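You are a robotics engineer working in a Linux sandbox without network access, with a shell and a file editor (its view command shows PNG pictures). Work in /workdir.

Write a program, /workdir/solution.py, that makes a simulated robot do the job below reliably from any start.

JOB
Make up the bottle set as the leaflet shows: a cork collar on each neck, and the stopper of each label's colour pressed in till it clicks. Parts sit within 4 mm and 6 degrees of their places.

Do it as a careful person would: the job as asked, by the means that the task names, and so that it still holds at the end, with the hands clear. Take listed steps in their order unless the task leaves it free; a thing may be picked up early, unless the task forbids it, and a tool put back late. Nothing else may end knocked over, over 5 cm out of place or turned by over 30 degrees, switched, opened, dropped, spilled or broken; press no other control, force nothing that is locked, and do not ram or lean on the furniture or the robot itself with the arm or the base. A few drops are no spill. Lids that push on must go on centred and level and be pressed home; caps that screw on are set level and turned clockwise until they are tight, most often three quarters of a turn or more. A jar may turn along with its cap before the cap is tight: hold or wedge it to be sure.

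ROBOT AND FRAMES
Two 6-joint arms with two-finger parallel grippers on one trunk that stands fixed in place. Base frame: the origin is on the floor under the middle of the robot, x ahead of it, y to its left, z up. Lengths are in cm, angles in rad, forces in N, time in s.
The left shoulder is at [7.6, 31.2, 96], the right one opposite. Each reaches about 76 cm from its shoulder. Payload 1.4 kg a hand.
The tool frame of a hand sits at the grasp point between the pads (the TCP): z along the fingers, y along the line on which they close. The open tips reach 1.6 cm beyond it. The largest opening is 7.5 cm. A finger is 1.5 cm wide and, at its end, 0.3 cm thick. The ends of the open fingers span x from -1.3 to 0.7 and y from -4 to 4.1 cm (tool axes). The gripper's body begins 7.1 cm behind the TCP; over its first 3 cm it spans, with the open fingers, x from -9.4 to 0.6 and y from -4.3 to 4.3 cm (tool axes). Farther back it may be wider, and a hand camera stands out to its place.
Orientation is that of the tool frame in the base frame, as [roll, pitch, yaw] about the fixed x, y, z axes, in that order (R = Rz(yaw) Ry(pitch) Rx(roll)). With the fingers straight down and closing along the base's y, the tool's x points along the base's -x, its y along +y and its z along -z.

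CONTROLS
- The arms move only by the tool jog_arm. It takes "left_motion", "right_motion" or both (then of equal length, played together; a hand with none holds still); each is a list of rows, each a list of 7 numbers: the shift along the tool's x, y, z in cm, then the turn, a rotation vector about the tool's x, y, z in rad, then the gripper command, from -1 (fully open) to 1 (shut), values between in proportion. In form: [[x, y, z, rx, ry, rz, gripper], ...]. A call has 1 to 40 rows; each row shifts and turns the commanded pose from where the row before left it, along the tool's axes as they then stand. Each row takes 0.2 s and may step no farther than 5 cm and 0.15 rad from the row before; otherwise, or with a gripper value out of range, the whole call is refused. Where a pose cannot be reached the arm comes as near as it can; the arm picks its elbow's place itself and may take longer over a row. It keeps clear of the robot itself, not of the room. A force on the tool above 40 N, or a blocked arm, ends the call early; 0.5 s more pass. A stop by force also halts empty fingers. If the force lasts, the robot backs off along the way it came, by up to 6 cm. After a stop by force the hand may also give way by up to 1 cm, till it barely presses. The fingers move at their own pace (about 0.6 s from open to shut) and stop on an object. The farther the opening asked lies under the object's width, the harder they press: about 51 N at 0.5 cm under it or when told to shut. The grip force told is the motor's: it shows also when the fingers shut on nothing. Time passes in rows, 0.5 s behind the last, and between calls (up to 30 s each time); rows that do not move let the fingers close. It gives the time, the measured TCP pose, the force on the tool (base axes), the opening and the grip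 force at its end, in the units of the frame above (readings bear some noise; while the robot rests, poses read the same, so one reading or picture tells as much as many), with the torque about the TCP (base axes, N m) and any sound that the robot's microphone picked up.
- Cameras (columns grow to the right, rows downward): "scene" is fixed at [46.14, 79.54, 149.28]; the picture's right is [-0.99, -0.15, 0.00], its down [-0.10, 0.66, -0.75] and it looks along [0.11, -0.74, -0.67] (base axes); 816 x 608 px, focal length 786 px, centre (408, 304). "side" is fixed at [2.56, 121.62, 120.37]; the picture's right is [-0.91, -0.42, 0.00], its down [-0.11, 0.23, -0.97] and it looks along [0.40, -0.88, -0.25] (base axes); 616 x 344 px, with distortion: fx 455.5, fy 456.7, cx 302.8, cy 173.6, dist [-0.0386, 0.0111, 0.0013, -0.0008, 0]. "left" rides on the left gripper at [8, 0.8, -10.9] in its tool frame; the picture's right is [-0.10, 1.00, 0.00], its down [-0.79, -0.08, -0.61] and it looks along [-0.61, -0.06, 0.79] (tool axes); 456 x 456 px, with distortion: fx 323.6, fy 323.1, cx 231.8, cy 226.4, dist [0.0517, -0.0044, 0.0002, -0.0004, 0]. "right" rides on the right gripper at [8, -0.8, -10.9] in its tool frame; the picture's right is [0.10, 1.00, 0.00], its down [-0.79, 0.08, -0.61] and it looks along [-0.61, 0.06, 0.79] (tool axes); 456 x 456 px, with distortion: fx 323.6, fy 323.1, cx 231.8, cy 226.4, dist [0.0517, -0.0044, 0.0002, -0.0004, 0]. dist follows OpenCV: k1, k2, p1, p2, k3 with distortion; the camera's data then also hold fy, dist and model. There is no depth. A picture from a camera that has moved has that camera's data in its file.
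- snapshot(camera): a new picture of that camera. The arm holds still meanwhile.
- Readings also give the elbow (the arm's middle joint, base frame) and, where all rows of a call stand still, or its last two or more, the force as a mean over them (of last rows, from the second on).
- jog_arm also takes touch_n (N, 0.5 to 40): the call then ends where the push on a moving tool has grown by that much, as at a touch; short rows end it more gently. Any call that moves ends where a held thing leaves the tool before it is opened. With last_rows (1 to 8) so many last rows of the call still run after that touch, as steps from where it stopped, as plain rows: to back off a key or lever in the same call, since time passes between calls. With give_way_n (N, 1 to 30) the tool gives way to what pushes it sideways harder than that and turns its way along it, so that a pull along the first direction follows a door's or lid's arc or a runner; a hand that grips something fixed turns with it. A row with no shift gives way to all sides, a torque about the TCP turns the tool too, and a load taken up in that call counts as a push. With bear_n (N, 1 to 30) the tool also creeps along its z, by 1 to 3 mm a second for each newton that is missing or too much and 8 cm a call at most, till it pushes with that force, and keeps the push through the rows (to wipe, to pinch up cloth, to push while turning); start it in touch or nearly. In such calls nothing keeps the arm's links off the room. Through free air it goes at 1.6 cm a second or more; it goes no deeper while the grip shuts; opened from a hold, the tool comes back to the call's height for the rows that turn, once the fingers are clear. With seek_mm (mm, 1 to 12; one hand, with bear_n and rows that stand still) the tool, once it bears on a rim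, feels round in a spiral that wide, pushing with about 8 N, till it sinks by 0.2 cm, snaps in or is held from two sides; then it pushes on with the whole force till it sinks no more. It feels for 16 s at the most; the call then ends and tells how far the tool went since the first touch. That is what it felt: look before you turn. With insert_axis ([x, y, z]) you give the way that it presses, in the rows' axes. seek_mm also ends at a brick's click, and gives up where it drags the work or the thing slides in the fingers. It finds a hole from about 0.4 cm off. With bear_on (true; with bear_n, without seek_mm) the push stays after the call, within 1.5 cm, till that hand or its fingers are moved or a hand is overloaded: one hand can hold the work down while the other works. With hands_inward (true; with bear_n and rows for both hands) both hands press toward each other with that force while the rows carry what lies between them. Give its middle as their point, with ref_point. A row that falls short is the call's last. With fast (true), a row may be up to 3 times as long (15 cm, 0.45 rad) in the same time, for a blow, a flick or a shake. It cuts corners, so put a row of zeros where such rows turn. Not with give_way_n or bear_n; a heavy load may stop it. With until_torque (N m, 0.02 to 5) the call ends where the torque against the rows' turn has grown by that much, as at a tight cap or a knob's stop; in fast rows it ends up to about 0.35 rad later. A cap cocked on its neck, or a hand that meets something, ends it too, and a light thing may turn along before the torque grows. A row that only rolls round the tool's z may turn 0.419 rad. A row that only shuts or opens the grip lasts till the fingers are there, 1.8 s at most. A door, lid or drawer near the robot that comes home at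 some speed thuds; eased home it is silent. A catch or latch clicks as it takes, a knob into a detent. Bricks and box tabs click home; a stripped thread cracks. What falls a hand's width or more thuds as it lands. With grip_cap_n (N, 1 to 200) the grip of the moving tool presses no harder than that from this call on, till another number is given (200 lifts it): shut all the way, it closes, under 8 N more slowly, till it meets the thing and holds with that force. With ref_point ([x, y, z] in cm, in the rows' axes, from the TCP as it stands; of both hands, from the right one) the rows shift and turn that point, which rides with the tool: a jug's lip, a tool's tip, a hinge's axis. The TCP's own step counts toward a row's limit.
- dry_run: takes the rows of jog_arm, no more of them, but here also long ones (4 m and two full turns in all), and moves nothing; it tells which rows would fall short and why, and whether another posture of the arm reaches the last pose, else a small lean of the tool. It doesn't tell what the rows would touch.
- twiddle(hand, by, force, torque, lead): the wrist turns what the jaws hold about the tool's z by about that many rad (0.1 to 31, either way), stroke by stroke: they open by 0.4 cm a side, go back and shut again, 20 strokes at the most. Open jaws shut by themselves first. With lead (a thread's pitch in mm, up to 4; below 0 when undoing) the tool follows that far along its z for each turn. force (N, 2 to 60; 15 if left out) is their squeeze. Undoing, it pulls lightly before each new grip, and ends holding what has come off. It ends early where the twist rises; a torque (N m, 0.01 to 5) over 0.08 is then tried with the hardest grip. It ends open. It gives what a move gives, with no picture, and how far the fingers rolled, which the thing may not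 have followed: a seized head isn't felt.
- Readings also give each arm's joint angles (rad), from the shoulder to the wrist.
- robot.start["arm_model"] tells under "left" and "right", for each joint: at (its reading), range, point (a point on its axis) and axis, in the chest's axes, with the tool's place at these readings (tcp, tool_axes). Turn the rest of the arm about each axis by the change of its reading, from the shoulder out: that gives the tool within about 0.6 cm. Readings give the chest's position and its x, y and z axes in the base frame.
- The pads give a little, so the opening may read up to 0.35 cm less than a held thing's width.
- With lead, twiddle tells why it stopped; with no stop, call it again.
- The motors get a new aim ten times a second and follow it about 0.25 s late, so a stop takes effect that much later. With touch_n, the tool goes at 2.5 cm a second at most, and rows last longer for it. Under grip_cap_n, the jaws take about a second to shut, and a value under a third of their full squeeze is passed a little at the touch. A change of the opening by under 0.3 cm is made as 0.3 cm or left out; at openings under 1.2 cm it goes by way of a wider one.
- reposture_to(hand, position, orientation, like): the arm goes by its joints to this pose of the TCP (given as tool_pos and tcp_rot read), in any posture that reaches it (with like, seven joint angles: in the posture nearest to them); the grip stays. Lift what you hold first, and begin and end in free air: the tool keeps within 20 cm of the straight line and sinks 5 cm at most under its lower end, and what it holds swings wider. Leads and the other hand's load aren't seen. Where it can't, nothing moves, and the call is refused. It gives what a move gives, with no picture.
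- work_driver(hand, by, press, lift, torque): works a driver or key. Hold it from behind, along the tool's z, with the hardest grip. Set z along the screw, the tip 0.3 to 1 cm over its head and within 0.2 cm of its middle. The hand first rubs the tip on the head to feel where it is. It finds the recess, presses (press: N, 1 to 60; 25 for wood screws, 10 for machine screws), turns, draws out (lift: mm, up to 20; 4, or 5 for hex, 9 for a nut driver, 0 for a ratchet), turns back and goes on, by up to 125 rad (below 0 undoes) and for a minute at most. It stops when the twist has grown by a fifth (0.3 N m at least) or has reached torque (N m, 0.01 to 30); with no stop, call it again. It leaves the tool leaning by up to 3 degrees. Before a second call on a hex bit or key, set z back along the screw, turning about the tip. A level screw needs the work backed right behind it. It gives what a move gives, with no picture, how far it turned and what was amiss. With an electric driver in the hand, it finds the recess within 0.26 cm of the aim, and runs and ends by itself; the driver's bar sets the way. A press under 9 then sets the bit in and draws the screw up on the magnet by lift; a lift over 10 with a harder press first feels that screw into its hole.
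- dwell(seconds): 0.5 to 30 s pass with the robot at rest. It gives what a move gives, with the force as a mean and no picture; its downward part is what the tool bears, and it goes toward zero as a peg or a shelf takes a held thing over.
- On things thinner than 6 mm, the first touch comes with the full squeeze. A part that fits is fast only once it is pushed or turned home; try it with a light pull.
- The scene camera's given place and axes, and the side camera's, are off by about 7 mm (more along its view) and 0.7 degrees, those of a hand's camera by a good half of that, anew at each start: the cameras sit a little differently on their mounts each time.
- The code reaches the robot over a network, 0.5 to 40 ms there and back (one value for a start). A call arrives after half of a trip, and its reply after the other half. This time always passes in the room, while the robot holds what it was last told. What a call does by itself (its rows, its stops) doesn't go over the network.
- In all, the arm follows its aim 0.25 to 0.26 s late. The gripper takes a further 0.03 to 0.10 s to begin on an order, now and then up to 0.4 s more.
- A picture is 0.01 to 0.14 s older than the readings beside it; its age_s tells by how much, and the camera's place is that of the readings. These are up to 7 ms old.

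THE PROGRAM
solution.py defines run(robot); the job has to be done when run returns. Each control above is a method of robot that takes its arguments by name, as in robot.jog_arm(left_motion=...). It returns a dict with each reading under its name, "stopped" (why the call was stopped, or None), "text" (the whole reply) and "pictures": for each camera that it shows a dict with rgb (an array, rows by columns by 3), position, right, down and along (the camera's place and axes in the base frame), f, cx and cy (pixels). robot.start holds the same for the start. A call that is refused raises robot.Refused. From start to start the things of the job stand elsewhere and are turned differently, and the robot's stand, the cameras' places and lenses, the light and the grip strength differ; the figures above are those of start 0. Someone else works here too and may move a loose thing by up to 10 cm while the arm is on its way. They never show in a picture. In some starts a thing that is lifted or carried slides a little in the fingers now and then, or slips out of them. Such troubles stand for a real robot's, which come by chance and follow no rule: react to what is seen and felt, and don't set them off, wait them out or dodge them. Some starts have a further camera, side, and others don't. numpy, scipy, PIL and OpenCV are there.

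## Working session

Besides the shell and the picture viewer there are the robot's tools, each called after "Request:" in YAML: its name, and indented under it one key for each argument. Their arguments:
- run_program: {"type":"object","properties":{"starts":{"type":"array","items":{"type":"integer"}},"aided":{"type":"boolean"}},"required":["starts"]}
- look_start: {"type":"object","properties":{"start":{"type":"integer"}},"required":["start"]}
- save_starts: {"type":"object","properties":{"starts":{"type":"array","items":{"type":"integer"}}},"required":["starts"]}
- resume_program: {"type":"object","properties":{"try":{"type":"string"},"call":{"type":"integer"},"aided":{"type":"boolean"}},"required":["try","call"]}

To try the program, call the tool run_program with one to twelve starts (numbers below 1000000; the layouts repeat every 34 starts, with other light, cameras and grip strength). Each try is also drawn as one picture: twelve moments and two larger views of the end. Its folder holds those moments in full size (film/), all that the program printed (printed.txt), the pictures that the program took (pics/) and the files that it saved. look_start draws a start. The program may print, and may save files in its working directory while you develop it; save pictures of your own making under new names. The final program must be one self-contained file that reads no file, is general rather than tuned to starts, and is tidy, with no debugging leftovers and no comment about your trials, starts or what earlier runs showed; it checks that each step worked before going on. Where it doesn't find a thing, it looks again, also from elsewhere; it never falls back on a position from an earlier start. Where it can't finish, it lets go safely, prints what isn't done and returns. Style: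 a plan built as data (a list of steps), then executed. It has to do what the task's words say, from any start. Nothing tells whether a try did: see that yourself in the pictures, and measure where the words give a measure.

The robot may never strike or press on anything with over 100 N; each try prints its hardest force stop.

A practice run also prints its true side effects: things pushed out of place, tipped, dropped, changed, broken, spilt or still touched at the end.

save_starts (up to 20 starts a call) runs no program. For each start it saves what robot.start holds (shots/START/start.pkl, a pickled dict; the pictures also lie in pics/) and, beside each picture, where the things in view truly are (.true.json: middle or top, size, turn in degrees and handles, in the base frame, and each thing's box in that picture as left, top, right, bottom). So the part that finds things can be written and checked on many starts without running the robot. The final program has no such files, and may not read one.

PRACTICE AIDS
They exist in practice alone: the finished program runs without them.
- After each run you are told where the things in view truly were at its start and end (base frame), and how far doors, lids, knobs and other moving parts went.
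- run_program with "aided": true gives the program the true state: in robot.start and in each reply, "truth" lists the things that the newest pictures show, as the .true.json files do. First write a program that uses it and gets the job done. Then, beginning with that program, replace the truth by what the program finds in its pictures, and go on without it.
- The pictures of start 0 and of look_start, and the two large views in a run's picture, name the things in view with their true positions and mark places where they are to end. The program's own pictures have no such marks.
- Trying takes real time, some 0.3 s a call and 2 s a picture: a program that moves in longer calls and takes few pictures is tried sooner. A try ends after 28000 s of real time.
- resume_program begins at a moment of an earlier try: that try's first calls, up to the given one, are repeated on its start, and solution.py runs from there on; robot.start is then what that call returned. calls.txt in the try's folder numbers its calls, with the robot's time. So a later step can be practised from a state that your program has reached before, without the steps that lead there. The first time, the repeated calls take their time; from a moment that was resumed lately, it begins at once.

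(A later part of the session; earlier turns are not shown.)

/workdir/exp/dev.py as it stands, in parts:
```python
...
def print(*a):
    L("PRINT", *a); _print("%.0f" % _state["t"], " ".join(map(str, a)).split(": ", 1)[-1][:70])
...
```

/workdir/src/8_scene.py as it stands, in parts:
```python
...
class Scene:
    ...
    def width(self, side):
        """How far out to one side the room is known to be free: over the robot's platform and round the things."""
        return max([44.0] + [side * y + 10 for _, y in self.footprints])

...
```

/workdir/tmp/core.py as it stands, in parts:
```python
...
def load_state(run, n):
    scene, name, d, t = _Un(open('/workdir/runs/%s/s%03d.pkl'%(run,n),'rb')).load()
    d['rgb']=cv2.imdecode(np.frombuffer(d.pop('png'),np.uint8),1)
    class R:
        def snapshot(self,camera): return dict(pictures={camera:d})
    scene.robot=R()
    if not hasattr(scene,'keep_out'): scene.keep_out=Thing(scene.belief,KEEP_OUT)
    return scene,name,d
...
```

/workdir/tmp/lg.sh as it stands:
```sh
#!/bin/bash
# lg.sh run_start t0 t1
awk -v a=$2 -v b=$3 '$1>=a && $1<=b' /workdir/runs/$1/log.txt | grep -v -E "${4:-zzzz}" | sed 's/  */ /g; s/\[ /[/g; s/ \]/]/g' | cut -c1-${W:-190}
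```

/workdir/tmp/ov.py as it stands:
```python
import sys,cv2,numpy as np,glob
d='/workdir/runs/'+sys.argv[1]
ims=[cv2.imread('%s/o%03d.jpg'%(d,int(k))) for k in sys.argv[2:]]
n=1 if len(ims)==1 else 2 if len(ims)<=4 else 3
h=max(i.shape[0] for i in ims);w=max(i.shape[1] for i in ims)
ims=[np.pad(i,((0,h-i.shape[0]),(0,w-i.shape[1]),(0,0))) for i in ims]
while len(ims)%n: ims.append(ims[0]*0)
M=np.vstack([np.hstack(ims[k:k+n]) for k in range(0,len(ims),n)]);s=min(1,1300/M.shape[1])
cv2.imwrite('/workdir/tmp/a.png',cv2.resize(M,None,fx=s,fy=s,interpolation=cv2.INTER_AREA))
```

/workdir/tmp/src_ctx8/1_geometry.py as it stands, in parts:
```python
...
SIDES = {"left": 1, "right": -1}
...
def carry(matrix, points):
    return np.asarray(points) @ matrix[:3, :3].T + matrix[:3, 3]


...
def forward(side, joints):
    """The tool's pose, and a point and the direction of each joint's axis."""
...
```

Request:
run_program:
  starts: [57,128,63,65,40,41,51,52]
  aided: true

```text
start 57: the program ran to its end; ended at 687 s after 525 calls; force stops 0; side effects: none; picture: runs/031_start57/film.png
truly, at the start (base frame, cm): bottle stand middle [29.5, 7.6, 75.5], turned 122.0 degrees; green trial bottle middle [21.3, 46.7, 79.6], turned 169.0 degrees; cork neck collar middle [49.2, -27.4, 74.6], turned -37.0 degrees; brown trial bottle middle [22.9, 32.4, 79.6], turned 65.0 degrees; cork neck collar middle [30.5, -29.0, 74.6], turned 151.0 degrees; blue trial bottle middle [45.2, 23.4, 79.6], turned -100.0 degrees; cork neck collar middle [22.4, -27.9, 74.6], turned 179.0 degrees; clear trial bottle middle [45.2, 32.4, 79.6], turned -136.0 degrees; cork neck collar middle [46.3, -6.1, 74.6], turned -144.0 degrees; red trial stopper middle [51.1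, 4.4, 75.7], turned -80.0 degrees; black trial stopper middle [52.1, -38.2, 75.7], turned 44.0 degrees; white trial stopper middle [19.0, -18.3, 75.7], turned -10.0 degrees; yellow trial stopper middle [43.4, -38.8, 75.7], turned 136.0 degrees; stopper holder middle [35.0, -18.5, 75.2], turned -90.0 degrees; leaflet middle [69.6, -4.6, 87.3], turned -88.0 degrees
truly, at the end (base frame, cm): bottle stand middle [29.5, 7.6, 75.5], turned 122.0 degrees; green trial bottle middle [35.3, -2.1, 80.4], turned 25.0 degrees; cork neck collar middle [27.4, 10.8, 83.2], turned 25.0 degrees; brown trial bottle middle [31.4, 4.3, 80.4], turned 26.0 degrees; cork neck collar middle [35.4, -2.2, 83.2], turned 143.0 degrees; blue trial bottle middle [27.4, 10.7, 80.4], turned -160.0 degrees; cork neck collar middle [31.5, 4.3, 83.2], turned 110.0 degrees; clear trial bottle middle [23.5, 17.2, 80.4], turned -115.0 degrees; cork neck collar middle [23.5, 17.0, 83.2], turned -115.0 degrees; red trial stopper middle [35.3, -2.1, 85.8], turned -98.0 degrees; black trial stopper middle [31.4, 4.3, 85.8], turned 113.0 degrees; white trial stopper middle [27.4, 10.7, 85.8], turned -59.0 degrees; yellow trial stopper middle [23.5, 17.2, 85.8], turned 167.0 degrees; stopper holder middle [35.0, -18.5, 75.2], turned -90.0 degrees
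102 the green bottle slipped from the left hand
233 the clear bottle slipped from the left hand
383 the cork collar slipped from the right hand
523 the black stopper slipped from the right hand
end t=687 looks=105 cpu=94

start 128: the program ran to its end; ended at 670 s after 496 calls; force stops 0; side effects: none; picture: runs/031_start128/film.png
truly, at the start (base frame, cm): bottle stand middle [43.0, 20.0, 75.5], turned -90.0 degrees; green trial bottle middle [32.9, 32.1, 79.6], turned 77.0 degrees; cork neck collar middle [33.0, -13.3, 74.6], turned -97.0 degrees; brown trial bottle middle [31.6, 21.7, 79.6], turned 8.0 degrees; cork neck collar middle [44.8, -11.4, 74.6], turned -53.0 degrees; blue trial bottle middle [59.6, 21.2, 79.6], turned 72.0 degrees; cork neck collar middle [33.0, 6.9, 74.6], turned 71.0 degrees; clear trial bottle middle [31.5, 42.4, 79.6], turned 107.0 degrees; cork neck collar middle [53.9, 5.8, 74.6], turned -60.0 degrees; red trial stopper middle [47.1, -23.5, 75.7], turned 92.0 degrees; black trial stopper middle [25.6, 13.9, 75.7], turned -67.0 degrees; white trial stopper middle [24.2, -12.0, 75.7], turned 38.0 degrees; yellow trial stopper middle [39.9, -19.8, 75.7], turned -49.0 degrees; stopper holder middle [40.0, -3.5, 75.2], turned -90.0 degrees; leaflet middle [74.4, 15.4, 87.3], turned -92.0 degrees
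truly, at the end (base frame, cm): bottle stand middle [43.0, 20.0, 75.5], turned -90.0 degrees; green trial bottle middle [43.0, 31.4, 80.4], turned 68.0 degrees; cork neck collar middle [42.9, 8.6, 83.2], turned -76.0 degrees; brown trial bottle middle [42.9, 23.8, 80.4], turned 38.0 degrees; cork neck collar middle [42.9, 16.2, 83.2], turned -25.0 degrees; blue trial bottle middle [42.9, 16.3, 80.4], turned 60.0 degrees; cork neck collar middle [43.0, 31.4, 83.2], turned 161.0 degrees; clear trial bottle middle [42.9, 8.5, 80.4], turned 71.0 degrees; cork neck collar middle [42.9, 23.7, 83.2], turned -88.0 degrees; red trial stopper middle [43.0, 31.4, 85.8], turned 142.0 degrees; black trial stopper middle [42.9, 23.8, 85.8], turned 13.0 degrees; white trial stopper middle [42.9, 16.3, 85.8], turned 48.0 degrees; yellow trial stopper middle [42.9, 8.5, 85.8], turned -19.0 degrees
59 the clear bottle slipped from the left hand
71 no hand has a way for the clear bottle
101 the blue bottle slipped from the left hand
506 the white stopper slipped from the left hand
end t=670 looks=102 cpu=102

start 63: the program ran to its end; ended at 656 s after 477 calls; force stops 0; side effects: none; picture: runs/031_start63/film.png
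truly, at the start (base frame, cm): bottle stand middle [37.3, 18.1, 75.5], turned -3.0 degrees; green trial bottle middle [33.7, 57.0, 79.6], turned -122.0 degrees; cork neck collar middle [22.4, -16.0, 74.6], turned 18.0 degrees; brown trial bottle middle [38.7, 30.7, 79.6], turned -153.0 degrees; cork neck collar middle [56.3, 1.4, 74.6], turned 42.0 degrees; blue trial bottle middle [32.7, 42.5, 79.6], turned -163.0 degrees; cork neck collar middle [34.5, -31.7, 74.6], turned -127.0 degrees; clear trial bottle middle [30.2, 31.1, 79.6], turned 71.0 degrees; cork neck collar middle [29.8, 1.2, 74.6], turned 16.0 degrees; red trial stopper middle [30.2, -25.0, 75.7], turned 9.0 degrees; black trial stopper middle [60.8, -23.6, 75.7], turned 57.0 degrees; white trial stopper middle [20.0, -27.8, 75.7], turned -115.0 degrees; yellow trial stopper middle [61.5, -16.3, 75.7], turned 179.0 degrees; stopper holder middle [35.0, -8.5, 75.2], turned -90.0 degrees
truly, at the end (base frame, cm): bottle stand middle [37.3, 18.2, 75.5], turned -3.0 degrees; green trial bottle middle [25.9, 18.7, 80.4], turned -164.0 degrees; cork neck collar middle [41.1, 17.9, 83.2], turned 77.0 degrees; brown trial bottle middle [33.5, 18.3, 80.4], turned -177.0 degrees; cork neck collar middle [25.8, 18.8, 83.2], turned 32.0 degrees; blue trial bottle middle [41.0, 18.0, 80.4], turned 164.0 degrees; cork neck collar middle [48.7, 17.6, 83.2], turned -48.0 degrees; clear trial bottle middle [48.7, 17.6, 80.4], turned 59.0 degrees; cork neck collar middle [33.5, 18.4, 83.2], turned 53.0 degrees; red trial stopper middle [25.9, 18.7, 85.8], turned 17.0 degrees; black trial stopper middle [33.5, 18.3, 85.8], turned 104.0 degrees; white trial stopper middle [41.0, 18.0, 85.8], turned -146.0 degrees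; yellow trial stopper middle [48.7, 17.6, 85.8], turned -145.0 degrees; stopper holder middle [35.0, -8.5, 75.2], turned -90.0 degrees
107 the blue bottle slipped from the left hand
201 the green bottle slipped from the left hand
310 the cork collar slipped from the right hand
end t=656 looks=101 cpu=112

start 65: the program ran to its end; ended at 842 s after 601 calls; force stops 0; side effects: none; picture: runs/031_start65/film.png
truly, at the start (base frame, cm): bottle stand middle [52.9, 7.3, 75.5], turned -179.0 degrees; green trial bottle middle [49.8, 30.4, 79.6], turned 144.0 degrees; cork neck collar middle [60.7, -35.1, 74.6], turned -37.0 degrees; brown trial bottle middle [37.0, 33.1, 79.6], turned 170.0 degrees; cork neck collar middle [62.0, -23.9, 74.6], turned -131.0 degrees; blue trial bottle middle [49.6, 48.2, 79.6], turned 118.0 degrees; cork neck collar middle [49.6, -20.7, 74.6], turned 166.0 degrees; clear trial bottle middle [54.1, 19.1, 79.6], turned 133.0 degrees; cork neck collar middle [50.5, -28.1, 74.6], turned 26.0 degrees; red trial stopper middle [40.6, -38.5, 75.7], turned 171.0 degrees; black trial stopper middle [41.9, 15.6, 75.7], turned -157.0 degrees; white trial stopper middle [34.1, -27.7, 75.7], turned 159.0 degrees; yellow trial stopper middle [58.1, -2.3, 75.7], turned 20.0 degrees
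truly, at the end (base frame, cm): bottle stand middle [52.9, 7.4, 75.5], turned -179.0 degrees; green trial bottle middle [64.4, 7.5, 80.4], turned 114.0 degrees; cork neck collar middle [41.5, 7.3, 83.2], turned 2.0 degrees; brown trial bottle middle [56.7, 7.4, 80.4], turned 140.0 degrees; cork neck collar middle [56.8, 7.5, 83.2], turned -100.0 degrees; blue trial bottle middle [49.1, 7.4, 80.4], turned 80.0 degrees; cork neck collar middle [64.5, 7.4, 83.2], turned 169.0 degrees; clear trial bottle middle [41.6, 7.2, 80.4], turned 128.0 degrees; cork neck collar middle [49.1, 7.3, 83.2], turned 66.0 degrees; red trial stopper middle [64.4, 7.5, 85.8], turned -108.0 degrees; black trial stopper middle [56.7, 7.4, 85.8], turned -136.0 degrees; white trial stopper middle [49.1, 7.4, 85.8], turned 151.0 degrees; yellow trial stopper middle [41.6, 7.2, 85.8], turned 129.0 degrees
167 the clear bottle slipped from the left hand
249 the cork collar slipped from the right hand
483 the red stopper slipped from the right hand
672 the yellow stopper slipped from the right hand
end t=842 looks=122 cpu=127

start 40: the program ran to its end; ended at 655 s after 495 calls; force stops 0; side effects: none; picture: runs/031_start40/film.png
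truly, at the start (base frame, cm): bottle stand middle [43.0, 20.0, 75.5], turned -90.0 degrees; green trial bottle middle [33.8, 23.8, 79.6], turned -7.0 degrees; cork neck collar middle [26.8, 16.9, 74.6], turned 65.0 degrees; brown trial bottle middle [31.2, 53.9, 79.6], turned 171.0 degrees; cork neck collar middle [49.8, -16.8, 74.6], turned 114.0 degrees; blue trial bottle middle [34.1, 35.5, 79.6], turned 85.0 degrees; cork neck collar middle [52.7, 9.0, 74.6], turned 51.0 degrees; clear trial bottle middle [51.5, 29.7, 79.6], turned 134.0 degrees; cork neck collar middle [34.7, -20.2, 74.6], turned 30.0 degrees; red trial stopper middle [62.8, -17.8, 75.7], turned 149.0 degrees; black trial stopper middle [27.5, -10.5, 75.7], turned 98.0 degrees; white trial stopper middle [51.7, -23.0, 75.7], turned 102.0 degrees; yellow trial stopper middle [51.8, 21.4, 75.7], turned -39.0 degrees; stopper holder middle [40.0, -3.5, 75.2], turned -90.0 degrees
truly, at the end (base frame, cm): bottle stand middle [43.0, 20.0, 75.5], turned -90.0 degrees; green trial bottle middle [42.9, 31.5, 80.4], turned -172.0 degrees; cork neck collar middle [42.9, 31.6, 83.2], turned 134.0 degrees; brown trial bottle middle [42.9, 23.8, 80.4], turned 130.0 degrees; cork neck collar middle [43.0, 16.3, 83.2], turned -176.0 degrees; blue trial bottle middle [42.9, 16.3, 80.4], turned 73.0 degrees; cork neck collar middle [43.0, 23.7, 83.2], turned 10.0 degrees; clear trial bottle middle [42.9, 8.6, 80.4], turned 103.0 degrees; cork neck collar middle [42.9, 8.6, 83.2], turned 30.0 degrees; red trial stopper middle [42.9, 31.5, 85.8], turned -121.0 degrees; black trial stopper middle [42.9, 23.8, 85.8], turned 159.0 degrees; white trial stopper middle [42.9, 16.3, 85.8], turned 144.0 degrees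; yellow trial stopper middle [42.9, 8.6, 85.8], turned 1.0 degrees
154 the green bottle slipped from the left hand
272 the cork collar slipped from the right hand
end t=655 looks=102 cpu=81

start 41: the program ran to its end; ended at 603 s after 469 calls; force stops 0; side effects: none; picture: runs/031_start41/film.png
truly, at the start (base frame, cm): bottle stand middle [34.0, 8.3, 75.5], turned 80.0 degrees; green trial bottle middle [55.7, 13.5, 79.6], turned 85.0 degrees; cork neck collar middle [52.4, -28.4, 74.6], turned 103.0 degrees; brown trial bottle middle [47.1, 18.9, 79.6], turned -135.0 degrees; cork neck collar middle [59.8, -10.5, 74.6], turned 166.0 degrees; blue trial bottle middle [41.8, 35.3, 79.6], turned 142.0 degrees; cork neck collar middle [56.3, -2.4, 74.6], turned 177.0 degrees; clear trial bottle middle [28.9, 42.7, 79.6], turned -54.0 degrees; cork neck collar middle [46.4, -2.6, 74.6], turned 53.0 degrees; red trial stopper middle [45.7, -20.4, 75.7], turned 1.0 degrees; black trial stopper middle [36.2, -35.6, 75.7], turned -165.0 degrees; white trial stopper middle [44.7, -32.8, 75.7], turned 53.0 degrees; yellow trial stopper middle [30.2, -20.3, 75.7], turned -50.0 degrees; stopper holder middle [40.0, -13.5, 75.2], turned -90.0 degrees
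truly, at the end (base frame, cm): bottle stand middle [33.9, 8.3, 75.5], turned 80.0 degrees; green trial bottle middle [31.9, -2.9, 80.4], turned 54.0 degrees; cork neck collar middle [31.9, -2.8, 83.2], turned 143.0 degrees; brown trial bottle middle [33.2, 4.6, 80.4], turned 164.0 degrees; cork neck collar middle [33.1, 4.7, 83.2], turned -170.0 degrees; blue trial bottle middle [34.6, 12.1, 80.4], turned 133.0 degrees; cork neck collar middle [35.9, 19.5, 83.2], turned -173.0 degrees; clear trial bottle middle [35.8, 19.6, 80.4], turned -83.0 degrees; cork neck collar middle [34.6, 12.1, 83.2], turned 73.0 degrees; red trial stopper middle [31.9, -2.9, 85.8], turned 82.0 degrees; black trial stopper middle [33.2, 4.6, 85.8], turned -114.0 degrees; white trial stopper middle [34.6, 12.1, 85.8], turned 113.0 degrees; yellow trial stopper middle [35.8, 19.6, 85.8], turned 1.0 degrees; stopper holder middle [40.0, -13.5, 75.2], turned -90.0 degrees
131 the blue bottle slipped from the left hand
271 the cork collar slipped from the right hand
336 the cork collar slipped from the left hand
end t=603 looks=95 cpu=63

start 51: the program ran to its end; ended at 731 s after 540 calls; force stops 0; side effects: none; picture: runs/031_start51/film.png
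truly, at the start (base frame, cm): bottle stand middle [61.0, 24.4, 75.5], turned 78.0 degrees; green trial bottle middle [39.3, 29.2, 79.6], turned 33.0 degrees; cork neck collar middle [50.7, -13.4, 74.6], turned 84.0 degrees; brown trial bottle middle [42.7, 43.2, 79.6], turned 101.0 degrees; cork neck collar middle [62.8, -27.9, 74.6], turned 17.0 degrees; blue trial bottle middle [53.0, 46.9, 79.6], turned -63.0 degrees; cork neck collar middle [37.3, -27.0, 74.6], turned 130.0 degrees; clear trial bottle middle [48.1, 24.6, 79.6], turned -59.0 degrees; cork neck collar middle [38.2, 6.0, 74.6], turned 166.0 degrees; red trial stopper middle [69.4, -3.9, 75.7], turned 126.0 degrees; black trial stopper middle [38.0, -13.4, 75.7], turned -161.0 degrees; white trial stopper middle [39.0, 18.9, 75.7], turned 89.0 degrees; yellow trial stopper middle [47.6, 12.4, 75.7], turned 139.0 degrees; stopper holder middle [50.0, -3.5, 75.2], turned -90.0 degrees
truly, at the end (base frame, cm): bottle stand middle [61.0, 24.4, 75.5], turned 79.0 degrees; green trial bottle middle [58.8, 13.2, 80.4], turned 23.0 degrees; cork neck collar middle [61.6, 28.2, 83.2], turned 135.0 degrees; brown trial bottle middle [60.2, 20.6, 80.4], turned 70.0 degrees; cork neck collar middle [58.8, 13.1, 83.2], turned 52.0 degrees; blue trial bottle middle [61.7, 28.1, 80.4], turned -35.0 degrees; cork neck collar middle [60.2, 20.5, 83.2], turned 179.0 degrees; clear trial bottle middle [63.2, 35.6, 80.4], turned 8.0 degrees; cork neck collar middle [63.2, 35.5, 83.2], turned -145.0 degrees; red trial stopper middle [58.8, 13.2, 85.8], turned 134.0 degrees; black trial stopper middle [60.2, 20.6, 85.8], turned -122.0 degrees; white trial stopper middle [61.7, 28.1, 85.8], turned 107.0 degrees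; yellow trial stopper middle [63.2, 35.6, 85.8], turned 170.0 degrees
100 the clear bottle slipped from the left hand
164 the right arm stopped: stopped in row 15 (right hand): the arm was blo
354 the cork collar slipped from the left hand
511 the cork collar slipped from the left hand
end t=731 looks=111 cpu=85

start 52: the program ran to its end; ended at 681 s after 492 calls; force stops 0; side effects: none; picture: runs/031_start52/film.png
truly, at the start (base frame, cm): bottle stand middle [35.9, 13.7, 75.5], turned -95.0 degrees; green trial bottle middle [28.9, 38.8, 79.6], turned 38.0 degrees; cork neck collar middle [52.6, -25.3, 74.6], turned 111.0 degrees; brown trial bottle middle [48.4, 16.6, 79.6], turned -125.0 degrees; cork neck collar middle [25.2, -4.8, 74.6], turned 177.0 degrees; blue trial bottle middle [36.9, 40.3, 79.6], turned -174.0 degrees; cork neck collar middle [40.1, -22.3, 74.6], turned -83.0 degrees; clear trial bottle middle [21.3, 32.0, 79.6], turned 148.0 degrees; cork neck collar middle [34.3, -29.4, 74.6], turned 70.0 degrees; red trial stopper middle [49.1, -3.6, 75.7], turned -21.0 degrees; black trial stopper middle [26.9, -21.4, 75.7], turned 0.0 degrees; white trial stopper middle [23.1, -40.6, 75.7], turned -168.0 degrees; yellow trial stopper middle [46.2, -20.5, 75.7], turned -13.0 degrees; stopper holder middle [30.0, -13.5, 75.2], turned -90.0 degrees; leaflet middle [64.9, 4.1, 87.3], turned -96.0 degrees
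truly, at the end (base frame, cm): bottle stand middle [35.9, 13.7, 75.5], turned -95.0 degrees; green trial bottle middle [37.0, 25.1, 80.4], turned 83.0 degrees; cork neck collar middle [35.6, 9.9, 83.2], turned 162.0 degrees; brown trial bottle middle [36.2, 17.5, 80.4], turned -112.0 degrees; cork neck collar middle [36.9, 25.0, 83.2], turned -118.0 degrees; blue trial bottle middle [35.6, 9.8, 80.4], turned 130.0 degrees; cork neck collar middle [36.3, 17.5, 83.2], turned -39.0 degrees; clear trial bottle middle [34.8, 2.3, 80.4], turned 84.0 degrees; cork neck collar middle [34.8, 2.3, 83.2], turned 115.0 degrees; red trial stopper middle [37.0, 25.1, 85.8], turned 23.0 degrees; black trial stopper middle [36.2, 17.5, 85.8], turned 55.0 degrees; white trial stopper middle [35.6, 9.8, 85.8], turned 26.0 degrees; yellow trial stopper middle [34.8, 2.3, 85.8], turned 21.0 degrees; stopper holder middle [30.0, -13.5, 75.2], turned -90.0 degrees
75 the clear bottle slipped from the left hand
87 no hand has a way for the clear bottle
142 the brown bottle slipped from the left hand
263 no hand has a way for the clear bottle
266 no hand has a way for the clear bottle
end t=680 looks=100 cpu=112
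```

```bash
cd /workdir; W=260 tmp/lg.sh 031_start51 128 185; grep "stopped in row" runs/031_start51/log.txt | head -1 | cut -c1-700; python3 tmp/ov.py 031_start51 $(awk '$2=="look" && $1>140 && $1<185 {print $3}' runs/031_start51/log.txt | head -6)
```

```text
 128.2 glide err [0.04 0.01 0.1] 0.2deg F [-5. 1.8 3.4]
 129.5 set_opening off F [-4.2 1.9 2.6] c-q [-5 22 -14 -16 -11 8] arg 0 w 4.2
 132.7 glide err [0.02 0.12 -0.28] 0.2deg F [0.8 1.9 -5.]
 132.7 look 19 left clearB:0.19! blueB:0.91 
 132.7 hold [0.23 0. 1.28] pitch 140.4 w 4.2
 132.7 VISIT stand the clear bottle in its hole left held pitch 140 cost 2.8 drop 0.0 open 6.4 ahead 0.4 lean 30 at [52. -19.4 76.12] q [0.87 1.33 0.81 -0.04 1.32 -0.79] cpu 38
 139.9 look 20 left clearB:0.44 
 139.9 hold [1.25 0.22 1.58] pitch 150.9 w 4.2
 142.6 glide err [-0.16 -0.05 -0.05] 0.5deg F [-7.7 8.8 2.7]
 142.6 look 21 left clearB:0.41 C3:0.57 
 142.6 hold [1.28 0.23 1.6] pitch 151.3 w 4.2
 144.0 glide err [-0.15 -0.07 0.01] 0.5deg F [0.8 -1.7 0.9]
 145.3 lean_to off [-56.17 0.42 1.03] F [-0.4 0.6 2.4] c-q [-2 20 7 2 -2 3] w 4.2
 146.7 lean_to off [-56.14 0.4 1.07] F [-0.4 -0.4 -0.5] c-q [-2 4 -3 -22 -7 0] w 4.2
 148.0 lean_to off F [1.4 -1.5 -0.3] c-q [-1 -2 -2 -1 1 1] w 4.2
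 149.4 set_opening off F [-1.5 0.6 0.] c-q [0 -2 -2 -1 2 1] arg 6.4 w 6.39
 151.9 glide err [-0.01 0.09 -0.44] 0.4deg F [5.9 -7.1 -0.5]
 151.9 look 22 left clearB:0.81 
 159.4 VISIT stand the clear bottle in its hole right take pitch 45 cost 0.9 drop 0.0 open 6.4 ahead 0.0 lean -0 at [52.2 -19.92 76.12] q [-0.26 1. 1.59 0.57 0.77 1.55] cpu 39
 163.6 TEXT t: 163.6 | right joints allow a turn about the tool's z of: [0.873, -3.316] | the right forearm leant on something, up to 15 N | stops so far: 1 | stopped in row 15 (right hand): the arm was blocked; the commanded pose is now the measured one
 163.6 right [] stopped in row 15 (right hand): the arm was blocked; the commanded pose is now the measured one
 164.4 PRINT stand the clear bottle in its hole: the right arm stopped: stopped in row 15 (right hand): the arm was blocked; the commanded pose is now the measured one
 165.5 set_opening off F [1.3 0. 0.4] c-q [-8 -14 16 10 11 5] arg 6.4 w 6.39
 166.7 set_opening off F [0.9 -0.1 0.6] c-q [-2 3 -7 2 -10 10] arg 6.4 w 6.42
 166.7 VISIT stand the clear bottle in its hole right take pitch 59 cost 1.2 drop 0.0 open 6.4 ahead -0.0 lean 10 at [52.2 -19.92 76.12] q [-0.19 0.81 1.82 0.3 1.02 1.64] cpu 41
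 170.6 look 23 right clearB:0.51 redS:0.53 C2:0.74 C3:0.82 
 173.5 glide err [0.05 -0.25 0.12] 0.6deg F [0.5 -0.7 2.2]
 173.5 look 24 right clearB:0.55 C3:0.69 
 174.9 glide err [0.05 -0.05 -0.06] 0.3deg F [-4.8 0.3 1.8]
 176.3 set_opening off F [-3.5 0. 1.9] c-q [6 20 -15 -8 -14 -11] arg 0 w 4.11
 179.0 glide err [-0.46 1.81 -0.9] 3.4deg F [2.3 4.2 -5.1]
 179.0 look 25 right clearB:0.53 redS:0.54 C2:0.76 C3:0.81 
 179.0 hold [0.05 -0.02 0.84] pitch 59.6 w 4.11
 179.0 VISIT stand the clear bottle in its hole right held pitch 60 cost 0.2 drop 0.0 open 6.4 ahead -0.1 lean 0 at [47. 5. 74.] q [0.77 0.7 2.04 -0.64 1.75 0.17] cpu 42
 163.6 TEXT t: 163.6 | right joints allow a turn about the tool's z of: [0.873, -3.316] | the right forearm leant on something, up to 15 N | stops so far: 1 | stopped in row 15 (right hand): the arm was blocked; the commanded pose is now the measured one
```

View /workdir/tmp/a.png

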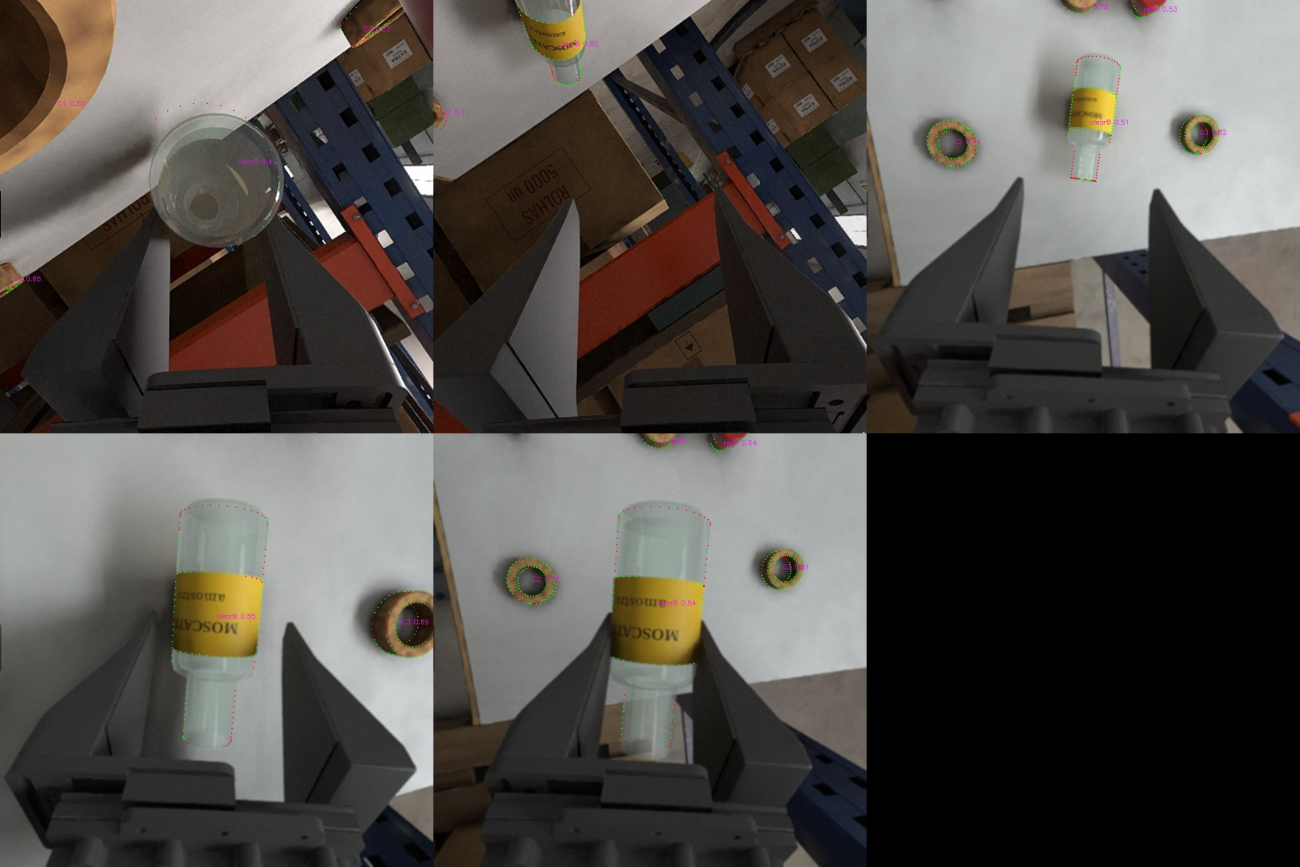

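```bash
cd /workdir; grep -l "leant" runs/0[23]*/log.txt; cd tmp; export OMP_NUM_THREADS=1 OPENBLAS_NUM_THREADS=1; cat > t44.py <<'E'
from core import *
def extent(side,q):
    tool,points,dirs=forward(side,q)
    palm,lens=carry(tool,[(-4.4,0,-13),(9,0,-12)])
    P=np.array([points[2],points[3],points[4],points[4]+6.5*side*dirs[4],palm,lens,tool[:3,3]]); r=np.array([4.2,4.2,4.2,3.5,4.2,1.6,2])
    y=side*P[:,1]+r; return y.max(),P[y.argmax()],y.argmax()
if len(sys.argv)>1:
  rec=pickle.load(open('../runs/%s/rec.pkl'%sys.argv[1],'rb'))
  for r in rec:
    if float(sys.argv[2])<=r['t']<=float(sys.argv[3]): print(r['t'],r['arm'],r['q'].round(2),((r['c']-r['q'])*1e3).round(),*extent(SIDES[r['arm']],r['q']))
  scene,_,_=load_state(sys.argv[1],23); print(scene.width(1),scene.width(-1))
else:
  for f in sorted(glob.glob('../runs/0[23]*/rec.pkl')):
    rec=pickle.load(open(f,'rb')); run=f.split('/')[2]
    try: scene,_,_=load_state(run,20)
    except Exception: continue
    out=[]
    for n,s in SIDES.items():
        e=max(((*extent(s,r['q']),r['t']) for r in rec if r['arm']==n),key=lambda x:x[0])
        if e[0]>scene.width(s)+1: out.append('%s %.0f>%.0f x%.0f k%d t%.0f'%(n,e[0],scene.width(s),e[1][0],e[2],e[3]))
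    if out: print(run,*out)
E
python3 t44.py 031_start51 159 180; python3 t44.py | tail -50; cd ..; python3 - <<'E'
import cv2,glob
a=cv2.imread('runs/031_start51/o001.jpg'); fs=sorted(glob.glob('runs/031_start51/film/*')); print(fs[:3]); b=cv2.imread(fs[2])
b=cv2.resize(b,(a.shape[1],a.shape[0])); cv2.imwrite('tmp/a.png',cv2.resize(cv2.hconcat([a,b]),None,fx=.6,fy=.6,interpolation=cv2.INTER_AREA))
E
```

```text
runs/031_start51/log.txt
159.4 left [-0.62 -0.36  1.88  1.39  1.59 -0.01] [-11. -14.  18.  10.   9.   5.] 47.83517432249476 [ 26.226  44.335 122.426] 3
160.2 right [-0.36 -0.32  1.86  1.4   1.6   0.28] [ 0. -3. 10. -2.  1.  1.] 42.51445159382143 [ 30.263 -39.014 121.782] 3
163.6 right [-0.38  0.55  1.43  1.24  0.94  1.16] [ -27.  211.  -98.  -58. -166.  203.] 50.86778216716722 [ 49.144 -47.368 106.167] 3
164.4 right [-0.38  0.55  1.44  1.25  0.95  1.14] [ -2.   1.  -3.  -2. -12.  18.] 50.76577072878372 [ 49.123 -47.266 106.09 ] 3
165.5 left [-0.62 -0.36  1.88  1.39  1.59 -0.01] [ -8. -14.  16.  10.  11.   5.] 47.89204878622536 [ 26.166  44.392 122.373] 3
166.7 right [-0.38  0.55  1.44  1.24  0.95  1.15] [ -2.   3.  -7.   2. -10.  10.] 50.76208182019555 [ 49.077 -47.262 106.093] 3
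169.0 right [-0.38  0.55  1.44  1.24  0.95  1.15] [-1. -0.  0. -0. -0.  1.] 50.720449541063694 [ 49.095 -47.22  106.079] 3
170.6 right [-0.4   0.46  1.66  0.96  0.99  1.36] [-37. -27.  16. -22.  17.  17.] 50.882553264509454 [ 47.23  -47.383 104.891] 3
173.5 right [-0.21  0.78  1.83  0.3   1.02  1.64] [ 5. 25.  6. -9.  9.  9.] 43.0852789963148 [ 51.087 -39.585  90.737] 3
174.9 right [-0.2   0.8   1.83  0.29  1.02  1.64] [  7.  21. -17.  -8. -16. -12.] 42.87939803488756 [ 51.165 -39.379  90.075] 3
176.3 right [-0.2   0.8   1.83  0.29  1.02  1.63] [  6.  20. -15.  -8. -14. -11.] 42.87706563641416 [ 51.209 -39.377  90.07 ] 3
179.0 right [-0.4   0.48  1.67  0.97  0.98  1.36] [-38. -47. -33.  -3. -24. -11.] 50.900520240777354 [ 47.097 -47.401 103.846] 3
56.80207821621601 44.0
020_start0 left 55>49 x35 k3 t0 right 54>44 x43 k5 t474
020_start18 right 53>51 x37 k3 t536
020_start19 left 51>50 x38 k3 t0
020_start21 right 57>54 x40 k5 t312
020_start23 left 59>57 x25 k3 t46
021_start0 left 55>49 x35 k3 t0 right 51>44 x38 k3 t0
021_start17 right 47>44 x40 k3 t0
021_start3 right 49>44 x39 k3 t0
021_start34 left 55>49 x35 k3 t0 right 46>44 x59 k3 t80
021_start61 left 54>44 x48 k3 t419
022_start0 left 55>49 x35 k3 t0 right 51>44 x38 k3 t0
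022_start27 left 69>44 x24 k3 t305
022_start31 right 54>49 x35 k3 t0
022_start33 right 45>44 x20 k5 t217
022_start61 left 53>44 x36 k3 t0
023_start36 right 58>47 x47 k3 t552
023_start38 left 54>53 x41 k3 t878
023_start39 right 50>47 x38 k3 t0
023_start42 left 63>55 x33 k3 t147 right 51>44 x20 k5 t642
023_start43 right 50>44 x39 k3 t0
024_start49 right 47>45 x40 k3 t4
024_start50 right 51>44 x38 k3 t4
025_start81 left 57>50 x47 k3 t291
025_start83 right 47>45 x40 k3 t0
025_start86 right 53>51 x37 k3 t594
025_start88 right 45>44 x37 k3 t678
025_start89 right 57>54 x40 k5 t389
028_start68 left 55>49 x35 k3 t0 right 53>44 x49 k3 t482
028_start71 right 49>44 x39 k3 t0
028_start74 left 68>64 x18 k3 t375
028_start85 right 47>44 x40 k3 t0
028_start91 left 59>57 x25 k3 t99
028_start94 right 50>44 x38 k3 t0
028_start96 left 46>44 x53 k3 t196
028_start97 right 54>44 x51 k3 t807
028_start98 left 57>44 x46 k3 t283
031_start40 left 69>64 x19 k3 t222
031_start41 right 54>46 x36 k3 t0
031_start51 right 51>44 x47 k3 t179
031_start52 left 53>50 x19 k5 t197 right 53>51 x37 k3 t557
031_start57 left 59>57 x23 k3 t122
031_start65 right 54>49 x35 k3 t0
['runs/031_start51/film/00_0s.png', 'runs/031_start51/film/01_23s.png', 'runs/031_start51/film/02_69s.png']
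```

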